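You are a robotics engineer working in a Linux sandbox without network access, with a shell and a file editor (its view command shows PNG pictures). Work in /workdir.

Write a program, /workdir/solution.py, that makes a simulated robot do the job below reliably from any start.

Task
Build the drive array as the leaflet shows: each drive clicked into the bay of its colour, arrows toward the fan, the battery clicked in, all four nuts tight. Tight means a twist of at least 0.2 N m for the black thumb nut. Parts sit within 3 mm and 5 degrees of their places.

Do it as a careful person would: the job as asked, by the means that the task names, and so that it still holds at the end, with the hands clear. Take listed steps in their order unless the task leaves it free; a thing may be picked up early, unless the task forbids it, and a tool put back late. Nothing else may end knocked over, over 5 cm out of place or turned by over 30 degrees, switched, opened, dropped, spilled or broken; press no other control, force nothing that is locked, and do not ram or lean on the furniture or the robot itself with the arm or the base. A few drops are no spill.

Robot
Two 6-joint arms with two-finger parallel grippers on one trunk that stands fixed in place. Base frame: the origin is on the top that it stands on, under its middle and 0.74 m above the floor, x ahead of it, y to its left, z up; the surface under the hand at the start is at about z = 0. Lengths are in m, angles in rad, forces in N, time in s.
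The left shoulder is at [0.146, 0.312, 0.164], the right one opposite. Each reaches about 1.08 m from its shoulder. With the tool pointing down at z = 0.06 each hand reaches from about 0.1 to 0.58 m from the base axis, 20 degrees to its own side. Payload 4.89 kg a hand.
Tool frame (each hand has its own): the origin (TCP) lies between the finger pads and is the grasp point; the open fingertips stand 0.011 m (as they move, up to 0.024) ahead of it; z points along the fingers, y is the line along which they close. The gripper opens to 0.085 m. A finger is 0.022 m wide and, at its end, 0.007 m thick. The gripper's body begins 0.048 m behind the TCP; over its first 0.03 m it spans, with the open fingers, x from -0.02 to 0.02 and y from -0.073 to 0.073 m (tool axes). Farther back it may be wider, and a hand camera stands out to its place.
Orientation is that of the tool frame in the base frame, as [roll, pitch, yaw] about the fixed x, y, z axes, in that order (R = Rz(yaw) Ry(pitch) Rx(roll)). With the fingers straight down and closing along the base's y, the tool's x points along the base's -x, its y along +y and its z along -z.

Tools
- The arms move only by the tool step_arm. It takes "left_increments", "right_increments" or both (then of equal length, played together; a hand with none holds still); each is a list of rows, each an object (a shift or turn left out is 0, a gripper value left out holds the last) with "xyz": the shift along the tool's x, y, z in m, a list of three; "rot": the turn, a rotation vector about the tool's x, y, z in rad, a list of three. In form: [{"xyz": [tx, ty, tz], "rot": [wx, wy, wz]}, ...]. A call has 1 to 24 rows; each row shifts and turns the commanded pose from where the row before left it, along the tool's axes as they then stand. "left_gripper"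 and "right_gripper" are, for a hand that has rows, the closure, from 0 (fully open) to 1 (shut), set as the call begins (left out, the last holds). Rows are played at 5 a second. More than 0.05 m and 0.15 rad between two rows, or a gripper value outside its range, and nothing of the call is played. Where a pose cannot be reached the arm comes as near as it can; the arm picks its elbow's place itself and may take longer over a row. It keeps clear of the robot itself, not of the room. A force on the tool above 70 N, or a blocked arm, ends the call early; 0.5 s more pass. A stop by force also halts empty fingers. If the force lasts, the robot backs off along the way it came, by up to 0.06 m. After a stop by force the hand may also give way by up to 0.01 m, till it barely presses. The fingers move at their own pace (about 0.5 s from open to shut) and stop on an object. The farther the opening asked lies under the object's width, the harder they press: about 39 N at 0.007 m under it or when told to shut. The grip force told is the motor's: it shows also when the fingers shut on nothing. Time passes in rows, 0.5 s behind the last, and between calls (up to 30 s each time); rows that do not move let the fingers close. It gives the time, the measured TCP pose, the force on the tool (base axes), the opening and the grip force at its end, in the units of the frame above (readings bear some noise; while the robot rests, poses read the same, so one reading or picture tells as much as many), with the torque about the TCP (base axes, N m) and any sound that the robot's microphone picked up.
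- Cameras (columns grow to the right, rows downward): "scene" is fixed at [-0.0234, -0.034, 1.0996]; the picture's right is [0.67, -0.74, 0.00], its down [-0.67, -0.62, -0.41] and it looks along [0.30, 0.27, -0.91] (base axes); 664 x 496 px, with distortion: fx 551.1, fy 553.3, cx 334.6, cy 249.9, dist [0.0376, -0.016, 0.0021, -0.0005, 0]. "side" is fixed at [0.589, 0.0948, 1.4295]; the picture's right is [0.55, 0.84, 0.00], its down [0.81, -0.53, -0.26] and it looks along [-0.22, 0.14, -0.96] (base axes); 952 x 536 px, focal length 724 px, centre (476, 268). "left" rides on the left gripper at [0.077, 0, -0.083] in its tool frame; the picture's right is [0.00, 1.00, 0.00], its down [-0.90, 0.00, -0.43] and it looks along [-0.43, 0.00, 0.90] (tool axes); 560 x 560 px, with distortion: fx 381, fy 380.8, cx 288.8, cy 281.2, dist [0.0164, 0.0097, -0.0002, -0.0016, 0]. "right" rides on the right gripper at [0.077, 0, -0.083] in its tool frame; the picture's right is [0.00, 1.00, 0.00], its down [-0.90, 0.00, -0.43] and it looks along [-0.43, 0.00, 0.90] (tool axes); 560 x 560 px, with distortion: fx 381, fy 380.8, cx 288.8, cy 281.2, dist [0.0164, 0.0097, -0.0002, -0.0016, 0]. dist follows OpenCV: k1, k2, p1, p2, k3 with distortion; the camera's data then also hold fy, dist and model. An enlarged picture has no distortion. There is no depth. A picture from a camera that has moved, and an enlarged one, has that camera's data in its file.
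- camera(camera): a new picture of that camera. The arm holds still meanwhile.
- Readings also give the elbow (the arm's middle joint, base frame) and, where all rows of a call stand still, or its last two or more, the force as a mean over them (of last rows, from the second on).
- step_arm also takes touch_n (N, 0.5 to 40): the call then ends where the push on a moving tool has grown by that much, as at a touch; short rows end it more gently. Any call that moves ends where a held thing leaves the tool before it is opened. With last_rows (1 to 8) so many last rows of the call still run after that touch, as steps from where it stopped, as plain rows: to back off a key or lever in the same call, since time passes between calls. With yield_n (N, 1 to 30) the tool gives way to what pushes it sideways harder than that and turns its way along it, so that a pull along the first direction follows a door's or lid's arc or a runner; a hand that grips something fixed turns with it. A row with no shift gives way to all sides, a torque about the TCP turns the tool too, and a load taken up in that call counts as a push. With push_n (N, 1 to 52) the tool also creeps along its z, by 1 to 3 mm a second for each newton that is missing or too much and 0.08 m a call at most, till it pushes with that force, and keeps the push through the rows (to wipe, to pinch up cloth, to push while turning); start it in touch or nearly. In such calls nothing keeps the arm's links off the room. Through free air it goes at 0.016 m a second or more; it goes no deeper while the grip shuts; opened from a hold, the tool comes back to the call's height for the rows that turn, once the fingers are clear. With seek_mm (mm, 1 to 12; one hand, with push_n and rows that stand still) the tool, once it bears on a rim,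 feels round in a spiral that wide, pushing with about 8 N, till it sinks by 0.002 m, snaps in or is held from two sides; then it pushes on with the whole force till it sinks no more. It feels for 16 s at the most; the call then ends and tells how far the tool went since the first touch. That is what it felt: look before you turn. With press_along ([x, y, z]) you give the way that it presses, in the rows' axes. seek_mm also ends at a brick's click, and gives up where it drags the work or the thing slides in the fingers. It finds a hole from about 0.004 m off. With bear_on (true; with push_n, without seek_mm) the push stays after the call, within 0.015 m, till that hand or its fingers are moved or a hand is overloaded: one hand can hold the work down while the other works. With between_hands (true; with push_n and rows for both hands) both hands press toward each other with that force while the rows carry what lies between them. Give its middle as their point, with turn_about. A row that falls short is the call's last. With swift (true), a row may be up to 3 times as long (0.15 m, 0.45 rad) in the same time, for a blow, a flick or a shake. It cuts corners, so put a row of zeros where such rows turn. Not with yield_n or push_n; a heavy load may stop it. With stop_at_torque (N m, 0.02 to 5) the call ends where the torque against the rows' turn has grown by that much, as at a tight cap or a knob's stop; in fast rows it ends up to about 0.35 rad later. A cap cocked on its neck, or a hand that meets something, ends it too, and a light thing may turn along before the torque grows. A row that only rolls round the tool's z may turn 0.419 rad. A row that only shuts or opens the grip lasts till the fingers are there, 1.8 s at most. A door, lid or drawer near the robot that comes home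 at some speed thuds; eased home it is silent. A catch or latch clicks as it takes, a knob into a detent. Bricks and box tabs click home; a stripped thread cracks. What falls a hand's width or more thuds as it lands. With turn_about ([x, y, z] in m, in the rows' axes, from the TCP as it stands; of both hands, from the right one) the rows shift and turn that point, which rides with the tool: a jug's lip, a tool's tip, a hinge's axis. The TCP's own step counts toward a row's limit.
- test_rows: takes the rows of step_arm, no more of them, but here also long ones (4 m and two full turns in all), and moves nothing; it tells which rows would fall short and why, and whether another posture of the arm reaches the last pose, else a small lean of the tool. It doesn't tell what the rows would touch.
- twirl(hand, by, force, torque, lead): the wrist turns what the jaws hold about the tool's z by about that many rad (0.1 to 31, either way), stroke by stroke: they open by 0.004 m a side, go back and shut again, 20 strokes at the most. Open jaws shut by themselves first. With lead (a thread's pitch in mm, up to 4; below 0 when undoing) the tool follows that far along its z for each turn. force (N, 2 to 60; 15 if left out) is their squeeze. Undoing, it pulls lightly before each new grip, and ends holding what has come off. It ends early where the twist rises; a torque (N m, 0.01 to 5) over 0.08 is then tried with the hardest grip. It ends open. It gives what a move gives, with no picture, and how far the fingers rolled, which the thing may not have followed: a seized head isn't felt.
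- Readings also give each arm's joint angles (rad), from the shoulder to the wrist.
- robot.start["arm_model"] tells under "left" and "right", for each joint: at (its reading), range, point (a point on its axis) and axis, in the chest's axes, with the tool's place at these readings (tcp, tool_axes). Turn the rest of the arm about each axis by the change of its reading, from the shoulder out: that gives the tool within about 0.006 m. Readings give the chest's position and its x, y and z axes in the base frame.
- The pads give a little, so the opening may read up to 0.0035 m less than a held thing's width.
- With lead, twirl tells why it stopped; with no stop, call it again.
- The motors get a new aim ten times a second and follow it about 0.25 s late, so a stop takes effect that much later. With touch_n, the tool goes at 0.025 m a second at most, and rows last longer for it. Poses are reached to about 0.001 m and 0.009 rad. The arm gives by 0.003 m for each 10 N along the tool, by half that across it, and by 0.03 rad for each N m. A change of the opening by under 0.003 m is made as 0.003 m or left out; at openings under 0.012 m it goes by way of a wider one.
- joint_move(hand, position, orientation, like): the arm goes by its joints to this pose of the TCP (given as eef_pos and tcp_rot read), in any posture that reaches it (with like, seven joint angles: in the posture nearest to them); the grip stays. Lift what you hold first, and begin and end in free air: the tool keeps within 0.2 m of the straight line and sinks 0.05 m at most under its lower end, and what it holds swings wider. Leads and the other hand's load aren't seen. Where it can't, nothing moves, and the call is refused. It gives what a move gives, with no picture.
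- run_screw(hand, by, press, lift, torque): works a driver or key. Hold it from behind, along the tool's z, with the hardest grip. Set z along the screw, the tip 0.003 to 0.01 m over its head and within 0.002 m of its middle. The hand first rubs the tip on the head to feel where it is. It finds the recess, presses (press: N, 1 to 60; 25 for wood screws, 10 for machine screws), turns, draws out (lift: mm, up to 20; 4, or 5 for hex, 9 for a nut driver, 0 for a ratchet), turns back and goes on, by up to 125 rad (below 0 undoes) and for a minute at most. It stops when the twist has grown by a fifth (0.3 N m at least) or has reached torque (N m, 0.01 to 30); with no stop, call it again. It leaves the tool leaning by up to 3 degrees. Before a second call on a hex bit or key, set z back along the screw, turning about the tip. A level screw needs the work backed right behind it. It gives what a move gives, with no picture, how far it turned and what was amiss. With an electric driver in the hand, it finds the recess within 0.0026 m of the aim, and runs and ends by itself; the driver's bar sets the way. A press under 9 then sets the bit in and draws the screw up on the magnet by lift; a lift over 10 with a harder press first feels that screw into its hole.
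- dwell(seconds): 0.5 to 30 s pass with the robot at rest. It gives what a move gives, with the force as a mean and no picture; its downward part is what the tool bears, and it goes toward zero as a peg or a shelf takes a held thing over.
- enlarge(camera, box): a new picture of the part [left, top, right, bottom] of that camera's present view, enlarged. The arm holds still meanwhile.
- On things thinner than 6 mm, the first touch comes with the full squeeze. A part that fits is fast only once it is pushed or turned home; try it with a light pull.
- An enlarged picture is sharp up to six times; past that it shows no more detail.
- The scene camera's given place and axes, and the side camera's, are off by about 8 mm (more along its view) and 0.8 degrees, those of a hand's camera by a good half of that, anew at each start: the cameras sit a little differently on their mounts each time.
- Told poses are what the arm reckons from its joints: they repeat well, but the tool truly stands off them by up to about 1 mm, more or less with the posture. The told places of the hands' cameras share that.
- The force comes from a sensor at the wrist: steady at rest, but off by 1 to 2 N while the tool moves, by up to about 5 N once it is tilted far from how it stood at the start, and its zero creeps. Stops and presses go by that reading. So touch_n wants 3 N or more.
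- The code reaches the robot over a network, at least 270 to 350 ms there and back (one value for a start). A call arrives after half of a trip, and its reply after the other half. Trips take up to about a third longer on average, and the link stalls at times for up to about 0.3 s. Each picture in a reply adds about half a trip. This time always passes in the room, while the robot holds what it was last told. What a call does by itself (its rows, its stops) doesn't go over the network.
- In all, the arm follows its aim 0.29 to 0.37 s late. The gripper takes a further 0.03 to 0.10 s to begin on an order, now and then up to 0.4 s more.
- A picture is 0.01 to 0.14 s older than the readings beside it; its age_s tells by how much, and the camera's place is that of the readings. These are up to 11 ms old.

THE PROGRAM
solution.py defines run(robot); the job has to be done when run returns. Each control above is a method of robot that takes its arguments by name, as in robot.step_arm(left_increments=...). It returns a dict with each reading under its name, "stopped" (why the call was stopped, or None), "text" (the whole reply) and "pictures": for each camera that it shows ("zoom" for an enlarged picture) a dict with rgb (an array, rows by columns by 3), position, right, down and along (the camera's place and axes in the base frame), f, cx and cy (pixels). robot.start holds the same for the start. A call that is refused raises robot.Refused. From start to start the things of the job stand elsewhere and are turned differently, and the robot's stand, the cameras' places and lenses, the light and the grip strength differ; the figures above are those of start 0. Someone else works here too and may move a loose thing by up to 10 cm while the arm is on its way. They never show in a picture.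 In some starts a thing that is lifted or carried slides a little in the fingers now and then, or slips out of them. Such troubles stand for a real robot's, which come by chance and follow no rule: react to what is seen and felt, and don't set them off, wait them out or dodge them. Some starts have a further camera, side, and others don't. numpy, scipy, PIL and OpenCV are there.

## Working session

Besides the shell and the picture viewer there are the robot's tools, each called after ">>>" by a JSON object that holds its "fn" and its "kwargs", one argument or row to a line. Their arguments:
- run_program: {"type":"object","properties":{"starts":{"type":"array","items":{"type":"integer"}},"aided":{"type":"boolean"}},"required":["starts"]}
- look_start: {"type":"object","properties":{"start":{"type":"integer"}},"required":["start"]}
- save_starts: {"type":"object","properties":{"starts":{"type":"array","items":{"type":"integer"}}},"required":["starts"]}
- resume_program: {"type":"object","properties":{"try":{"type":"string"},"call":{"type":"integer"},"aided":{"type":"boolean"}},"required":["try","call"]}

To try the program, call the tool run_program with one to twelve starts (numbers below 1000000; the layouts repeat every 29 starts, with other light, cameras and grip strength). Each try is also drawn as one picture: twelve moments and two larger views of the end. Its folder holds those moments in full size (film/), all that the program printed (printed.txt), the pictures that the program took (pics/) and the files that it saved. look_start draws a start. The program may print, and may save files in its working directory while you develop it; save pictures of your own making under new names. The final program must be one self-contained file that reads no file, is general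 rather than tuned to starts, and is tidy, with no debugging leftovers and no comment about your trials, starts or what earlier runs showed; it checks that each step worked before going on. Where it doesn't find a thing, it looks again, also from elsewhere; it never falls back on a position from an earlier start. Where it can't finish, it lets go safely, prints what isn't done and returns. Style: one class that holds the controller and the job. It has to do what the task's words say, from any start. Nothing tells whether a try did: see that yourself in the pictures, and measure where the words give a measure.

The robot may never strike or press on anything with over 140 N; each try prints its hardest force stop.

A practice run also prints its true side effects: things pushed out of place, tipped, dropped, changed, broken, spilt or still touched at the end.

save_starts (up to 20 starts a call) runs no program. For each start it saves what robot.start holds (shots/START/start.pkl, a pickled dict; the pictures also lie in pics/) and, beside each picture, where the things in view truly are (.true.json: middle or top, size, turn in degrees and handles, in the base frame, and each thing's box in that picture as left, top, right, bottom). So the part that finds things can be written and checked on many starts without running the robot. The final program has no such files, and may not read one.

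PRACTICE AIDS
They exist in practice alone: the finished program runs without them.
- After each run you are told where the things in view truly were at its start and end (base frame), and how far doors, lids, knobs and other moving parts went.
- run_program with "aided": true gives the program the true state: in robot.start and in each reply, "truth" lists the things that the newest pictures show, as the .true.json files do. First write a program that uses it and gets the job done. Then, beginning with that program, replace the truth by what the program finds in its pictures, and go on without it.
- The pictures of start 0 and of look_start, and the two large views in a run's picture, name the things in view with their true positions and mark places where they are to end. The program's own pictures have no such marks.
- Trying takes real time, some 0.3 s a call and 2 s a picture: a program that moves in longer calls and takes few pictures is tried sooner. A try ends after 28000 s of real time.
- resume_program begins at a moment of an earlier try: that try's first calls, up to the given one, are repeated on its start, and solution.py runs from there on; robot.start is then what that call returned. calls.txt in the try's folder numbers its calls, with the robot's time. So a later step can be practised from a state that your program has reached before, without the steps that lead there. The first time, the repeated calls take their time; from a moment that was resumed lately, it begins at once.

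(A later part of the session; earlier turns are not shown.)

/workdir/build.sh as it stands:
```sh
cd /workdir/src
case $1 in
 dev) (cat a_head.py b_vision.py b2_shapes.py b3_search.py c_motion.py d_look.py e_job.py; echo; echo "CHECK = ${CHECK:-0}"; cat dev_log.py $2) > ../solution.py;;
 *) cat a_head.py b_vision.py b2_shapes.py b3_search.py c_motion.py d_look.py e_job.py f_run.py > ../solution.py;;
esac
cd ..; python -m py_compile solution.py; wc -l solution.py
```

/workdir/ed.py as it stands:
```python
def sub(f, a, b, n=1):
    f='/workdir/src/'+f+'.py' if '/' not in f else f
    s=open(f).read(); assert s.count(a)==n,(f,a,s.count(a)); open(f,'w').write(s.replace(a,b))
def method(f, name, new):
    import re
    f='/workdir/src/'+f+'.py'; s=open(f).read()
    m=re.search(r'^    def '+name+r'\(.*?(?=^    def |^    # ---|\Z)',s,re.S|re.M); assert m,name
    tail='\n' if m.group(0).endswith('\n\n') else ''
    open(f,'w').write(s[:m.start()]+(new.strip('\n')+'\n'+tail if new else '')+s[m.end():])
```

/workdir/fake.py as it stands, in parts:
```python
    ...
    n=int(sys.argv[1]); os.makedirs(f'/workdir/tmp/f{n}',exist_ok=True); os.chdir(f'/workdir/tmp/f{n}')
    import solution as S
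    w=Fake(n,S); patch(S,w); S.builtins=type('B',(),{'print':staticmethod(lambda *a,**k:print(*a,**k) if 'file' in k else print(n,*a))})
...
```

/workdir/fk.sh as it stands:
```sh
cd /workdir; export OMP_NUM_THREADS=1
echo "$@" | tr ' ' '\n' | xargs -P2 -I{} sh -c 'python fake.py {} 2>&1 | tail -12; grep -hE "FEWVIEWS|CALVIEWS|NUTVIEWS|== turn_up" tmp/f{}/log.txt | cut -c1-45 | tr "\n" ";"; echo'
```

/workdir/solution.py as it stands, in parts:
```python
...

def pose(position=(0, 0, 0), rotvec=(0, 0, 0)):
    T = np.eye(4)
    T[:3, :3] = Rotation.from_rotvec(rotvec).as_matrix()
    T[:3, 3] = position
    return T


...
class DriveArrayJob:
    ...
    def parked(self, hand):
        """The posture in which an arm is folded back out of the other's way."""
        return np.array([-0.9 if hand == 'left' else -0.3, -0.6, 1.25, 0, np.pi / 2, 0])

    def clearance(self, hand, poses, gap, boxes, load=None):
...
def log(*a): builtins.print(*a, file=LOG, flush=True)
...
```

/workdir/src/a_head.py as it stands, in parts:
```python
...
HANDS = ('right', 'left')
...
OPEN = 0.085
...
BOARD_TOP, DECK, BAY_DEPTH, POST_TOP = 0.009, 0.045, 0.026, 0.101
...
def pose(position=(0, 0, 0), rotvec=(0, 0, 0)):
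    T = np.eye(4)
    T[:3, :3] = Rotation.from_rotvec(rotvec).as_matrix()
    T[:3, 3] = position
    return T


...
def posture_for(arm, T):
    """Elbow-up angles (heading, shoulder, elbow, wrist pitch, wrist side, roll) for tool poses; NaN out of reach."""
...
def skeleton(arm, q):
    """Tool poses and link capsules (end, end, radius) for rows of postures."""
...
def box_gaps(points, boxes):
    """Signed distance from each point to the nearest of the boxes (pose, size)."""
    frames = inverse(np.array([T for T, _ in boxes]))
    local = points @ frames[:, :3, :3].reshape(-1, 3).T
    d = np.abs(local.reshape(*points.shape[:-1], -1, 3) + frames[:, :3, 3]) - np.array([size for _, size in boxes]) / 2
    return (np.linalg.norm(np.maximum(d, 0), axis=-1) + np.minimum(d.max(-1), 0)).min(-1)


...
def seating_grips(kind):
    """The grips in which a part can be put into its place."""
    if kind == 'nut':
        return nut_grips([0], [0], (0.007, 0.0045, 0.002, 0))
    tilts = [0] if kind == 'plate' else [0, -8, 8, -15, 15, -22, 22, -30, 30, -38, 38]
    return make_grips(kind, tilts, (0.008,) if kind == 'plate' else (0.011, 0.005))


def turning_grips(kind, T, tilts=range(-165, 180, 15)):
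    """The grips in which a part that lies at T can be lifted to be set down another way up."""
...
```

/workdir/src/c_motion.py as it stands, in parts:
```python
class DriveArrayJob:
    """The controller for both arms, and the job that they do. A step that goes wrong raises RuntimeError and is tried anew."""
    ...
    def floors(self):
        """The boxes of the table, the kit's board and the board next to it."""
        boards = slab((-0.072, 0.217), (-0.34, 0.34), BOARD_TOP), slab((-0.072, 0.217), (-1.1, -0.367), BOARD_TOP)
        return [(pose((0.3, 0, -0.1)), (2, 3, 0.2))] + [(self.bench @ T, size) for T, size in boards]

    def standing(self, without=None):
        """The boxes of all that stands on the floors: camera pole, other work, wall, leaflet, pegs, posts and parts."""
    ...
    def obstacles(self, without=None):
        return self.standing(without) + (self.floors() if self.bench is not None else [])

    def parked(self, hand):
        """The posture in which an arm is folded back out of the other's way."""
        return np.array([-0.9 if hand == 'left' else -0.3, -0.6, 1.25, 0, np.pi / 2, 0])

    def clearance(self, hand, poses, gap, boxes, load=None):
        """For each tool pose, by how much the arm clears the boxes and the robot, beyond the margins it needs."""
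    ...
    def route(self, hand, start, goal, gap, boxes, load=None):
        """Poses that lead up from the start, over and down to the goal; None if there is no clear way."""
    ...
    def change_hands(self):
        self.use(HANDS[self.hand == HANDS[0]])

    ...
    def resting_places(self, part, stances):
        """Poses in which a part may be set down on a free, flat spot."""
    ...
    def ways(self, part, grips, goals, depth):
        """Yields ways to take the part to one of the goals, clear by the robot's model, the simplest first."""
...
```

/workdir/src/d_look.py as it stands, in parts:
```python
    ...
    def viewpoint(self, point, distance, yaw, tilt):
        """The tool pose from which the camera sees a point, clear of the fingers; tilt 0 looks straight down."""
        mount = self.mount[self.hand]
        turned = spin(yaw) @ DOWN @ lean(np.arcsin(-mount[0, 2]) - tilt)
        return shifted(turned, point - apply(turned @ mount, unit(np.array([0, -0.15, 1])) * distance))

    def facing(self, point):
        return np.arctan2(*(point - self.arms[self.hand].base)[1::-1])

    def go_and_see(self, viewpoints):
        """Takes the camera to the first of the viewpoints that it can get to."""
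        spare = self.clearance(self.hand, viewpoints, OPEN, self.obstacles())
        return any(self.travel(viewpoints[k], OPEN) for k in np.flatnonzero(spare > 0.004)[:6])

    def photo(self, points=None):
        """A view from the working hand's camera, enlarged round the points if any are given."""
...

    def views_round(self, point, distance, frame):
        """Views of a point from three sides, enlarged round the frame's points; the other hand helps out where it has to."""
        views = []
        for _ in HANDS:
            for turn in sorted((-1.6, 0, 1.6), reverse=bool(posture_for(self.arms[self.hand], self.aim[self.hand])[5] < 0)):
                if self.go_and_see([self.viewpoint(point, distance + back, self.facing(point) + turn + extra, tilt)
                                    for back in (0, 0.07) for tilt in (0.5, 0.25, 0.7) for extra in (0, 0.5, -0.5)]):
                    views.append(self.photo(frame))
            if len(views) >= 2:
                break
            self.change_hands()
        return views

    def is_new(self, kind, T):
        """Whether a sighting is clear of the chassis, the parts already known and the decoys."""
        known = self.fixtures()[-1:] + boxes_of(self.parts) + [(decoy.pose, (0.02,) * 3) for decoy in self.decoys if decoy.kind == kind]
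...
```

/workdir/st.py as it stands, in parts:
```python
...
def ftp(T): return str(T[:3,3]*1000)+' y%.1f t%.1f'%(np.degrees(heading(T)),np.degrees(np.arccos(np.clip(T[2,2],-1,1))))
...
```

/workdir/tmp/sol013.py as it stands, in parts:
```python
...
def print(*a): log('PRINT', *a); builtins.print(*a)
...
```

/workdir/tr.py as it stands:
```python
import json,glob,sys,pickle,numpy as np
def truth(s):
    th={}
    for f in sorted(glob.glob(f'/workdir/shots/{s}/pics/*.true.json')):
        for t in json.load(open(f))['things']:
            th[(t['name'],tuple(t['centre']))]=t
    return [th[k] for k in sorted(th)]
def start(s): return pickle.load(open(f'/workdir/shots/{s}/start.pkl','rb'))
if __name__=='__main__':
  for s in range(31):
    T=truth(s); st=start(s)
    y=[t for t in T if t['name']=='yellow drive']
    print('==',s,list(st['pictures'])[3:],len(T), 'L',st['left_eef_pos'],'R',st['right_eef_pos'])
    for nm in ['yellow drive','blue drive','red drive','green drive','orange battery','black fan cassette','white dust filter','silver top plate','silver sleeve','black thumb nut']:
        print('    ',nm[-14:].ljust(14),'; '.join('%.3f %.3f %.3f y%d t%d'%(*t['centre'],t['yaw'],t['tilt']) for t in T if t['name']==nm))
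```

```bash
cd /workdir && python - <<'E'
from tr import truth
import numpy as np
P=[]
for s in range(29):
    t=truth(s); f=[x for x in t if x['name']=='white dust filter'][0]['centre']
    for x in t:
        if 'nut' in x['name']: P.append((*x['centre'][:2],s,f[0]-.1475,f[1]+.255))
P=np.array(P); print(len(P),P[:,:2].min(0),P[:,:2].max(0))
for n,b in (('right base',(0.06,-.42)),('pole',(0,0)),('left base',(.06,.42))):
    d=np.linalg.norm(P[:,:2]-b,axis=1); k=np.argsort(d)[:8]; print(n,[(int(P[i,2]),tuple((P[i,:2]*1000).round().astype(int).tolist()),int(d[i]*1000)) for i in k])
print(sorted(set(map(tuple,P[:,3:].round(2).tolist()))))
from st import *
j=DriveArrayJob(Record(start=start(0))); print(j.arms)
for h in HANDS: print(h,ftp(skeleton(j.arms[h],j.parked(h))[0][0]))
E
cat t14.py | head -40 | cut -c1-200
```

```text
115 [ 0.013 -0.271] [0.464 0.229]
right base [(27, (13, -258), 168), (7, (161, -270), 180), (3, (149, -260), 183), (19, (53, -235), 185), (9, (98, -223), 200), (24, (165, -249), 200), (12, (53, -213), 207), (7, (143, -221), 215)]
pole [(24, (63, -59), 86), (11, (80, -53), 95), (20, (40, 88), 96), (10, (97, -29), 101), (7, (90, -48), 102), (27, (81, -76), 111), (4, (113, -40), 119), (27, (20, -119), 120)]
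left base [(0, (74, 229), 191), (26, (66, 106), 314), (10, (97, 105), 317), (5, (119, 105), 320), (20, (40, 88), 332), (21, (145, 56), 373), (26, (132, 43), 383), (18, (138, 43), 384)]
[(0.23, 0.09), (0.23, 0.14), (0.28, 0.09), (0.28, 0.14), (0.28, 0.19), (0.28, 0.24)]
{'right': namespace(base=array([ 0.1, -0.4,  0.2]), offset=np.float64(0.13402171999999998), upper=np.float64(0.4250176154884275), fore=np.float64(0.3919966581490204), wrist=np.float64(0.10005133999999999), tool=np.float64(0.24207887013162552), low=array([-1.9, -1.6,  0.3, -1.2,  0.6, -3. ]), high=array([1.9, 1.9, 2.8, 1.2, 2.6, 3. ])), 'left': namespace(base=array([0.1, 0.4, 0.2]), offset=np.float64(-0.13400626), upper=np.float64(0.4250416725616767), fore=np.float64(0.39198813757561596), wrist=np.float64(0.10010163000000002), tool=np.float64(0.2420614873773668), low=array([-1.9, -1.6,  0.3, -1.2,  0.6, -3. ]), high=array([1.9, 1.9, 2.8, 1.2, 2.6, 3. ]))}
right [ 192.6 -320.5  584.9] y162.8 t180.0
left [ 15.5 260.7 584.9] y128.4 t180.0
from t2 import *
def why(self,hand,T,gap,boxes):
    arm,other=self.arms[hand],HANDS[hand==HANDS[0]]
    q=posture_for(arm,T[None])
    if not np.all((q>arm.low)&(q<arm.high)): return 'lim'+str(np.flatnonzero(~((q>arm.low)&(q<arm.high))[0]))+'%.2f'%q[0][np.flatnonzero(~((q>arm.low)&(q<arm.high))[0])[0]]
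    T,capsules=skeleton(arm,q); balls=hand_balls(gap); gripper,radii=apply(T,balls[:,:3]),balls[:,3]
    links,lr=capsule_balls(capsules[1:]); wrist,wr=capsule_balls(capsules[3:])
    body=skeleton(self.arms[other],self.parked(other))[1]+capsules[:2]
    gaps=[box_gaps(gripper,boxes)-radii-np.where(radii>.01,.005,.001),box_gaps(links,boxes)-lr-.005,capsule_gaps(gripper,body)-radii-.012,capsule_gaps(wrist,body)-wr-.012]
    m=[g.min() for g in gaps]; k=int(np.argmin(m))
    return ['gb','lb','gs','ws'][k]+'%d:%.0f'%(gaps[k].argmin(),m[k]*1000)
for s in map(int,sys.argv[1:]):
    j=setup(s)
    for k in ['battery','yellow','blue','red','green','fan','filter','sleeve','plate']:
        for p in [p for p in j.parts if p.kind==k]:
            p.seat=j.seats(k)[0][0]; p.pose=j.chassis@p.seat
    for p in [p for p in j.parts if p.kind=='nut']:
        seats,depth=j.seats('nut')
        w=next(j.ways(p,seating_grips('nut'),[j.chassis@g for g in seats],depth),None)
        if w is None:
            t0=time.time();goals=j.resting_places(p,[np.eye(4)])
            w=next(j.ways(p,turning_grips('nut',p.pose),goals,.015),None)
            g=seating_grips('nut')[0]; hand='right'
            print(s,p.pose[:3,3],'t',p.tilt,[why(j,hand,pose(p.pose[:3,3])@spin(a)@g.pose,g.gap,j.obstacles(p)) for a in np.arange(6)*np.pi/3],
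              w and '%s %.0f/%.0f'%(w.hand,np.degrees(slant(w.path[0])),np.degrees(slant(w.path[-1]))),'%.0fs'%(time.time()-t0),flush=True)
```

```bash
cd /workdir && cat > t22.py <<'E'
from st import *
hl,hr,sh,el,cx,cy=map(float,sys.argv[1:7])
DriveArrayJob.parked=lambda self,hand: np.array([hl if hand=='left' else hr,sh,el,0,np.pi/2,0])
j=DriveArrayJob(Record(start=start(0))); j.chassis=pose((cx,cy,DECK)); j.bench=pose((cx,cy,0)); j.unseen=-1
for h in HANDS: j.aim[h]=skeleton(j.arms[h],j.parked(h))[0][0]
for k in ['battery','yellow','blue','red','green','fan','filter','sleeve','sleeve','sleeve','sleeve','plate']:
    s=j.seats(k)[0][0]; j.parts.append(Record(kind=k,seat=s,pose=j.chassis@s,sure=True,support=.9))
seats,depth=j.seats('nut'); out=[' '.join(sys.argv[1:])]
for x in np.arange(0.2,-0.05,-0.04):
    row=''
    for y in np.arange(0.32,-0.37,-0.04):
        z=BOARD_TOP if box_gaps(np.array([[x,y,.004]]),j.floors()[1:])[0]<0 else 0
        p=Record(kind='nut',pose=pose((x,y,z+.008)),seat=None,sure=True,support=.9)
        if box_gaps(p.pose[None,:3,3],j.standing())[0]<.014 or min(np.hypot(x-.06,abs(y)-.42),9)<.09: row+=' ###'; continue
        j.parts.append(p); n=0
        for j.hand in HANDS:
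            for turn in (-1.6,0,1.6):
                V=[j.viewpoint(p.pose[:3,3],.2+b,j.facing(p.pose[:3,3])+turn+e,t) for b in (0,.07) for t in (.5,.25,.7) for e in (0,.5,-.5)]
                sp=j.clearance(j.hand,V,OPEN,j.obstacles())
                n+=any(j.route(j.hand,j.aim[j.hand],V[k],OPEN,j.obstacles()) is not None for k in np.flatnonzero(sp>.004)[:3])
        j.hand='right'
        w=next(j.ways(p,seating_grips('nut'),[j.chassis@g for g in seats],depth),None); c='D'
        if w is None: w=next(j.ways(p,turning_grips('nut',p.pose,(0,-15,15,-30,30,-45,45)),j.resting_places(p,[np.eye(4)]),.015),None); c='t'
        row+=' %s%d'%(c+w.hand[0] if w else '--',n); j.parts.pop()
    out.append('%5.2f'%x+row)
print('\n'.join(out))
E
export OMP_NUM_THREADS=1; time (printf '%s\n' "-0.9 -0.3 -0.6 1.25 0.2275 0.09" "-0.9 -0.3 -0.25 0.55 0.2275 0.09" "-0.9 0.9 -0.25 0.55 0.2275 0.09" "-0.9 -1.5 -0.25 0.55 0.2275 0.09" | xargs -P2 -L1 python t22.py)
```

```text
-0.9 -0.3 -0.6 1.25 0.2275 0.09
 0.20 ### ### ### ### ### ### ### ### ### ### tr6 Dr6 ### Dr6 tr6 tr5 tr4 tr2
 0.16 Dr4 Dr6 tr6 ### ### ### ### ### ### ### tr6 Dr6 Dr6 tr5 tr5 tr3 tr1 tr0
 0.12 tr3 Dr5 tr6 Dr6 Dr6 Dr6 Dr6 Dr6 Dr6 Dr6 Dr6 Dr6 Dr5 tr5 tr4 tr2 tr0 ###
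 0.08 tl3 tr3 Dr6 Dr6 Dr6 Dr6 Dr6 Dr6 Dr6 Dr6 Dr6 Dr6 Dr5 tr4 tr3 tr0 tr0 ###
 0.04 tl0 tl2 tr6 Dr6 Dr6 Dr6 Dr6 ### ### ### Dr6 Dr6 Dr4 tr4 tr3 tr0 tr0 ###
-0.00 tl0 tl3 tl5 tr6 Dr6 Dr6 Dr6 ### ### ### Dr6 Dr6 Dr4 tr3 tr3 tr2 tr0 ###
-0.04 tl0 tl3 tl4 tr6 Dl6 Dl6 Dl6 ### ### ### Dr6 Dr6 Dr4 tr3 tr3 tr3 tr0 tr0
-0.9 -0.3 -0.25 0.55 0.2275 0.09
 0.20 ### ### ### ### ### ### ### ### ### ### tr6 Dr6 ### Dr6 tr5 tr4 tr4 tr2
 0.16 Dr4 Dr6 tr6 ### ### ### ### ### ### ### tr6 Dr6 Dr6 tr5 tr5 tr3 tr1 tr0
 0.12 tr3 Dr5 tr6 Dr6 Dr6 Dr6 Dr6 Dr6 Dr6 Dr6 Dr6 Dr6 Dr5 tr5 tr3 tr2 tr0 ###
 0.08 tl2 tr2 Dr6 Dr6 Dr6 Dr6 Dr6 Dr6 Dr6 Dr6 Dr6 Dr6 Dr5 tr4 tr3 tr0 tr0 ###
 0.04 tl0 tl2 tr6 Dr6 Dr6 Dr6 Dr6 ### ### ### Dr6 Dr6 Dr4 tr4 tr3 tr0 tr0 ###
-0.00 tl0 tl3 tl5 tr6 Dr6 Dr6 Dr6 ### ### ### Dr6 Dr5 Dr4 tr4 tr3 tr2 tr0 ###
-0.04 tl0 tl3 tl4 tr6 Dl6 Dl6 Dl6 ### ### ### Dr6 Dr6 Dr4 tr3 tr3 tr3 tr0 tr0
Still running in the background as job /tmp/bash_jobs.1000/53fe6b090ec0 (pid 7487).
```

```bash
sleep 400; tail -17 /tmp/bash_jobs.1000/53fe6b090ec0/stdout; cat /tmp/bash_jobs.1000/53fe6b090ec0/stderr
```

```text
-0.9 -0.3 -0.6 1.25 0.2275 0.09
 0.20 ### ### ### ### ### ### ### ### ### ### tr6 Dr6 ### Dr6 tr6 tr5 tr4 tr2
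 0.16 Dr4 Dr6 tr6 ### ### ### ### ### ### ### tr6 Dr6 Dr6 tr5 tr5 tr3 tr1 tr0
 0.12 tr3 Dr5 tr6 Dr6 Dr6 Dr6 Dr6 Dr6 Dr6 Dr6 Dr6 Dr6 Dr5 tr5 tr4 tr2 tr0 ###
 0.08 tl3 tr3 Dr6 Dr6 Dr6 Dr6 Dr6 Dr6 Dr6 Dr6 Dr6 Dr6 Dr5 tr4 tr3 tr0 tr0 ###
 0.04 tl0 tl2 tr6 Dr6 Dr6 Dr6 Dr6 ### ### ### Dr6 Dr6 Dr4 tr4 tr3 tr0 tr0 ###
-0.00 tl0 tl3 tl5 tr6 Dr6 Dr6 Dr6 ### ### ### Dr6 Dr6 Dr4 tr3 tr3 tr2 tr0 ###
-0.04 tl0 tl3 tl4 tr6 Dl6 Dl6 Dl6 ### ### ### Dr6 Dr6 Dr4 tr3 tr3 tr3 tr0 tr0
-0.9 -0.3 -0.25 0.55 0.2275 0.09
 0.20 ### ### ### ### ### ### ### ### ### ### tr6 Dr6 ### Dr6 tr5 tr4 tr4 tr2
 0.16 Dr4 Dr6 tr6 ### ### ### ### ### ### ### tr6 Dr6 Dr6 tr5 tr5 tr3 tr1 tr0
 0.12 tr3 Dr5 tr6 Dr6 Dr6 Dr6 Dr6 Dr6 Dr6 Dr6 Dr6 Dr6 Dr5 tr5 tr3 tr2 tr0 ###
 0.08 tl2 tr2 Dr6 Dr6 Dr6 Dr6 Dr6 Dr6 Dr6 Dr6 Dr6 Dr6 Dr5 tr4 tr3 tr0 tr0 ###
 0.04 tl0 tl2 tr6 Dr6 Dr6 Dr6 Dr6 ### ### ### Dr6 Dr6 Dr4 tr4 tr3 tr0 tr0 ###
-0.00 tl0 tl3 tl5 tr6 Dr6 Dr6 Dr6 ### ### ### Dr6 Dr5 Dr4 tr4 tr3 tr2 tr0 ###
-0.04 tl0 tl3 tl4 tr6 Dl6 Dl6 Dl6 ### ### ### Dr6 Dr6 Dr4 tr3 tr3 tr3 tr0 tr0
```

```bash
cd /workdir && python - <<'E'
from ed import *
method('d_look','views_round','''
    def views_round(self, point, distance, frame):
        """Views of a point from three sides, enlarged round the frame's points; the other hand helps out where it has to."""
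        views = []
        for _ in HANDS:
            side = np.copysign(1, posture_for(self.arms[self.hand], self.aim[self.hand])[5])
            for turn in side * np.array([-1.6, 0, 1.6, 2.6, -2.6]):
                if len(views) < 3 and self.go_and_see([self.viewpoint(point, distance + back, self.facing(point) + turn + extra, tilt)
                                                       for back in (0, 0.07, 0.14) for tilt in (0.5, 0.25, 0.7) for extra in (0, 0.5, -0.5)]):
                    views.append(self.photo(frame))
            if len(views) >= 2:
                break
            self.change_hands()
        return views
''')
E
sleep 200; tail -17 /tmp/bash_jobs.1000/53fe6b090ec0/stdout; cat /tmp/bash_jobs.1000/53fe6b090ec0/stderr
```

```text
-0.04 tl0 tl3 tl4 tr6 Dl6 Dl6 Dl6 ### ### ### Dr6 Dr6 Dr4 tr3 tr3 tr3 tr0 tr0
-0.9 0.9 -0.25 0.55 0.2275 0.09
 0.20 ### ### ### ### ### ### ### ### ### ### tr6 Dr6 ### Dr6 Dl6 Dl6 Dl6 Dl5
 0.16 Dr4 Dr6 tr6 ### ### ### ### ### ### ### tr6 Dr6 Dr6 Dl6 Dl6 Dl6 Dl4 tl3
 0.12 tr3 Dr5 tr6 Dr6 Dr6 Dr6 Dr6 Dr6 Dr6 Dr6 Dr6 Dr6 Dr6 Dl6 Dl6 Dl5 tl3 ###
 0.08 tl2 tr2 Dr6 Dr6 Dr6 Dr6 Dr6 Dr6 Dr6 Dr6 Dr6 Dr6 Dr6 Dl6 Dl6 tr2 tr2 ###
 0.04 tl0 tl2 tr6 Dr6 Dr6 Dr6 Dr6 ### ### ### Dr6 Dr6 Dr6 Dl6 tr6 tr2 tr0 ###
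-0.00 tl0 tl3 tl5 tr6 Dr6 Dr6 Dr6 ### ### ### Dr6 Dr6 Dr6 tr6 tr5 tr3 tr0 ###
-0.04 tl0 tl3 tl4 tr6 Dl6 Dl6 Dl6 ### ### ### Dr6 Dr5 Dr6 tr6 tr4 tr3 tr0 tr0
-0.9 -1.5 -0.25 0.55 0.2275 0.09
 0.20 ### ### ### ### ### ### ### ### ### ### tr6 Dr6 ### Dr4 tr6 tr5 tr3 tr2
 0.16 Dr4 Dr6 tr6 ### ### ### ### ### ### ### tr6 Dr6 Dr6 Dl4 tr6 tl4 tr1 tr0
 0.12 tr3 Dr5 tr6 Dr6 Dr6 Dr6 Dr6 Dr6 Dr6 Dr6 Dr6 Dr6 Dr6 Dl3 tr4 tl3 tr0 ###
 0.08 tl2 tr2 Dr6 Dr6 Dr6 Dr6 Dr6 Dr6 Dr6 Dr6 Dr6 Dr6 Dr6 Dl3 Dl4 tl0 tl0 ###
 0.04 tl0 tl2 tr6 Dr6 Dr6 Dr6 Dr6 ### ### ### Dr6 Dr6 Dr6 Dl6 Dl3 tl0 tl0 ###
-0.00 tl0 tl3 tl5 tr6 Dr6 Dr6 Dr6 ### ### ### Dr6 Dr6 Dr6 Dl6 Dl3 Dl3 tl0 ###
-0.04 tl0 tl3 tl4 tr6 Dl6 Dl6 Dl6 ### ### ### Dr6 Dr6 Dr6 Dl6 Dl3 Dl4 tl0 tr0

real	18m16.438s
user	32m8.351s
sys	2m34.212s
```

```bash
cd /workdir && python - <<'E'
from ed import *
sub('c_motion',"""        return np.array([-0.9 if hand == 'left' else -0.3, -0.6, 1.25, 0, np.pi / 2, 0])
""","""        return np.array([-0.9 if hand == 'left' else 0.9, -0.3, 0.65, 0, np.pi / 2, 0])
""")
from tr import start
import numpy as np
P=np.array([start(s)['pictures']['scene']['position'] for s in range(29)]); print(P.min(0),P.max(0))
for s in (0,1,2,3): print(start(s)['left_eef_pos'],start(s)['right_eef_pos'])
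E
cat > src/dev_drop.py <<'E'

# ---- deliberate drops
import random
PLAN = {}
_follow, _travel, _init = DriveArrayJob.follow, DriveArrayJob.travel, DriveArrayJob.__init__
def init(self, robot):
    _init(self, robot)
    rng = random.Random(SEED + int(1e4 * (robot.start['left_eef_pos'][0] + 3 * robot.start['right_eef_pos'][1] + robot.start['pictures']['scene']['position'][0])))
    for kinds in GROUPS: PLAN[rng.choice(kinds)] = rng.uniform(0.1, 0.95)
    log('PLAN', PLAN)
def travel(self, goal, gap=None):
    self.doom = PLAN.pop(self.held.kind, None) if self.held else None
    return _travel(self, goal, gap)
def follow(self, poses, gap=None, rest=2, **options):
    if getattr(self, 'doom', None):
        k, self.doom = max(1, int(self.doom * len(poses))), None
        _follow(self, poses[:k], rest=1)
        part, self.held = self.held, None
        _follow(self, [], min(part.grip.width + 0.012, OPEN), rest=5); _follow(self, [], 0, rest=3); part.support = 0
        log('DROP', part.kind, ftp(part.pose), [(t['name'], t['centre'], t['yaw'], t['tilt']) for t in self.robot.camera(camera='scene').get('truth', []) if part.kind in t['name']])
        raise RuntimeError('TEST DROP')
    return _follow(self, poses, gap, rest, **options)
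DriveArrayJob.__init__, DriveArrayJob.travel, DriveArrayJob.follow = init, travel, follow
SEED = 0; GROUPS = [('yellow', 'blue', 'green', 'red', 'battery'), ('fan', 'filter')]; CAP = 1100
_step = DriveArrayJob.do_step
def do_step(self, kinds):
    if kinds[0] == 'sleeve': print('DONE'); raise TimeoutError
    try: _step(self, kinds)
    except RuntimeError as e:
        print('STEP FAILED', kinds, e)
        if self.held: raise
DriveArrayJob.do_step = do_step
E
bash build.sh dev; cp solution.py tmp/solfake.py; sed -i 's/import solution as S/sys.path.insert(0,"\/workdir\/tmp"); import solfake as S/' fake.py; sed -i '1a cp solution.py tmp/solfake.py' fk.sh; cat fk.sh; (bash fk.sh 15 23 $(seq 0 14) $(seq 16 22) $(seq 24 28) > tmp/fake_all.txt 2>&1 &) ; sleep 200; cut -c1-200 tmp/fake_all.txt
```

```text
[-0.1528 -0.193   0.8294] [0.3786 0.1665 1.4411]
[0.4394, 0.5491, 0.3106] [0.4748, -0.0023, 0.2829]
[0.5442, 0.1362, 0.3595] [0.6035, -0.3386, 0.2782]
[0.5307, 0.1822, 0.2738] [0.5177, -0.3123, 0.299]
[0.5338, 0.1723, 0.2981] [0.5605, -0.333, 0.3309]
1624 solution.py
cd /workdir; export OMP_NUM_THREADS=1
cp solution.py tmp/solfake.py
echo "$@" | tr ' ' '\n' | xargs -P2 -I{} sh -c 'python fake.py {} 2>&1 | tail -12; grep -hE "FEWVIEWS|CALVIEWS|NUTVIEWS|== turn_up" tmp/f{}/log.txt | cut -c1-45 | tr "\n" ";"; echo'
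15 green: the hand cannot get to its place
15 Stopped: the right arm finds no way to fold back. Not done: green, red, fan, filter, sleeve, sleeve, sleeve, sleeve, plate, nut, nut, nut, nut.
15 clock 244 calls 83 pics 36 cpu 11
CALVIEWS 7;CALVIEWS 7;
23 Stopped: no loose part is to be found for: nut. Not done: nut.
23 clock 883 calls 269 pics 117 cpu 52
CALVIEWS 7;CALVIEWS 7;NUTVIEWS 3;NUTVIEWS 3;===== turn_up nut [124.0 -53.0 8.0] y-0.0 t0.;NUTVIEWS 3;NUTVIEWS 3;
0 The drive array is built.
0 clock 921 calls 278 pics 103 cpu 69
CALVIEWS 7;CALVIEWS 7;NUTVIEWS 3;NUTVIEWS 3;NUTVIEWS 3;===== turn_up nut [359.0 -110.0 10.0] y-0.9 t;NUTVIEWS 3;NUTVIEWS 3;===== turn_up nut [458.0 -124.0 15.0] y24.4 t;NUTVIEWS 3;===== turn_up nut [4
1 The drive array is built.
1 clock 792 calls 237 pics 88 cpu 44
CALVIEWS 7;CALVIEWS 7;NUTVIEWS 3;NUTVIEWS 3;NUTVIEWS 3;NUTVIEWS 3;
2 The drive array is built.
2 clock 837 calls 251 pics 93 cpu 64
CALVIEWS 7;CALVIEWS 7;NUTVIEWS 3;NUTVIEWS 3;NUTVIEWS 3;NUTVIEWS 3;===== turn_up nut [382.0 -270.0 10.0] y-0.4 t;NUTVIEWS 3;
3 The drive array is built.
3 clock 817 calls 248 pics 93 cpu 61
CALVIEWS 7;CALVIEWS 7;NUTVIEWS 3;NUTVIEWS 3;NUTVIEWS 3;===== turn_up nut [317.0 -259.0 10.0] y1.7 t2;NUTVIEWS 3;NUTVIEWS 3;
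```

```bash
cd /workdir; cat tmp/fake_all.txt; ps aux | grep -v grep | grep python | head; wc -l src/*.py
```

```text
15 green: the hand cannot get to its place
15 Stopped: the right arm finds no way to fold back. Not done: green, red, fan, filter, sleeve, sleeve, sleeve, sleeve, plate, nut, nut, nut, nut.
15 clock 244 calls 83 pics 36 cpu 11
CALVIEWS 7;CALVIEWS 7;
23 Stopped: no loose part is to be found for: nut. Not done: nut.
23 clock 883 calls 269 pics 117 cpu 52
CALVIEWS 7;CALVIEWS 7;NUTVIEWS 3;NUTVIEWS 3;===== turn_up nut [124.0 -53.0 8.0] y-0.0 t0.;NUTVIEWS 3;NUTVIEWS 3;
0 The drive array is built.
0 clock 921 calls 278 pics 103 cpu 69
CALVIEWS 7;CALVIEWS 7;NUTVIEWS 3;NUTVIEWS 3;NUTVIEWS 3;===== turn_up nut [359.0 -110.0 10.0] y-0.9 t;NUTVIEWS 3;NUTVIEWS 3;===== turn_up nut [458.0 -124.0 15.0] y24.4 t;NUTVIEWS 3;===== turn_up nut [427.5 160.0 24.5] y-127.2 ;NUTVIEWS 3;
1 The drive array is built.
1 clock 792 calls 237 pics 88 cpu 44
CALVIEWS 7;CALVIEWS 7;NUTVIEWS 3;NUTVIEWS 3;NUTVIEWS 3;NUTVIEWS 3;
2 The drive array is built.
2 clock 837 calls 251 pics 93 cpu 64
CALVIEWS 7;CALVIEWS 7;NUTVIEWS 3;NUTVIEWS 3;NUTVIEWS 3;NUTVIEWS 3;===== turn_up nut [382.0 -270.0 10.0] y-0.4 t;NUTVIEWS 3;
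3 The drive array is built.
3 clock 817 calls 248 pics 93 cpu 61
CALVIEWS 7;CALVIEWS 7;NUTVIEWS 3;NUTVIEWS 3;NUTVIEWS 3;===== turn_up nut [317.0 -259.0 10.0] y1.7 t2;NUTVIEWS 3;NUTVIEWS 3;
4 The drive array is built.
4 clock 897 calls 268 pics 101 cpu 56
CALVIEWS 7;CALVIEWS 7;===== turn_up fan [392.0 -304.0 31.0] y-107.0;NUTVIEWS 3;NUTVIEWS 3;NUTVIEWS 3;===== turn_up nut [113.0 -40.0 8.0] y0.0 t0.0;NUTVIEWS 3;NUTVIEWS 3;
5 The drive array is built.
5 clock 846 calls 252 pics 93 cpu 49
CALVIEWS 7;CALVIEWS 7;NUTVIEWS 3;NUTVIEWS 3;NUTVIEWS 3;NUTVIEWS 3;===== turn_up nut [337.0 -117.0 10.0] y0.2 t1;NUTVIEWS 3;
  345 src/a_head.py
  170 src/b2_shapes.py
  170 src/b3_search.py
  107 src/b_vision.py
  280 src/c_motion.py
  187 src/d_look.py
   95 src/dev_aided.py
   32 src/dev_drop.py
   78 src/dev_log.py
  285 src/e_job.py
    4 src/f_run.py
 1753 total
```

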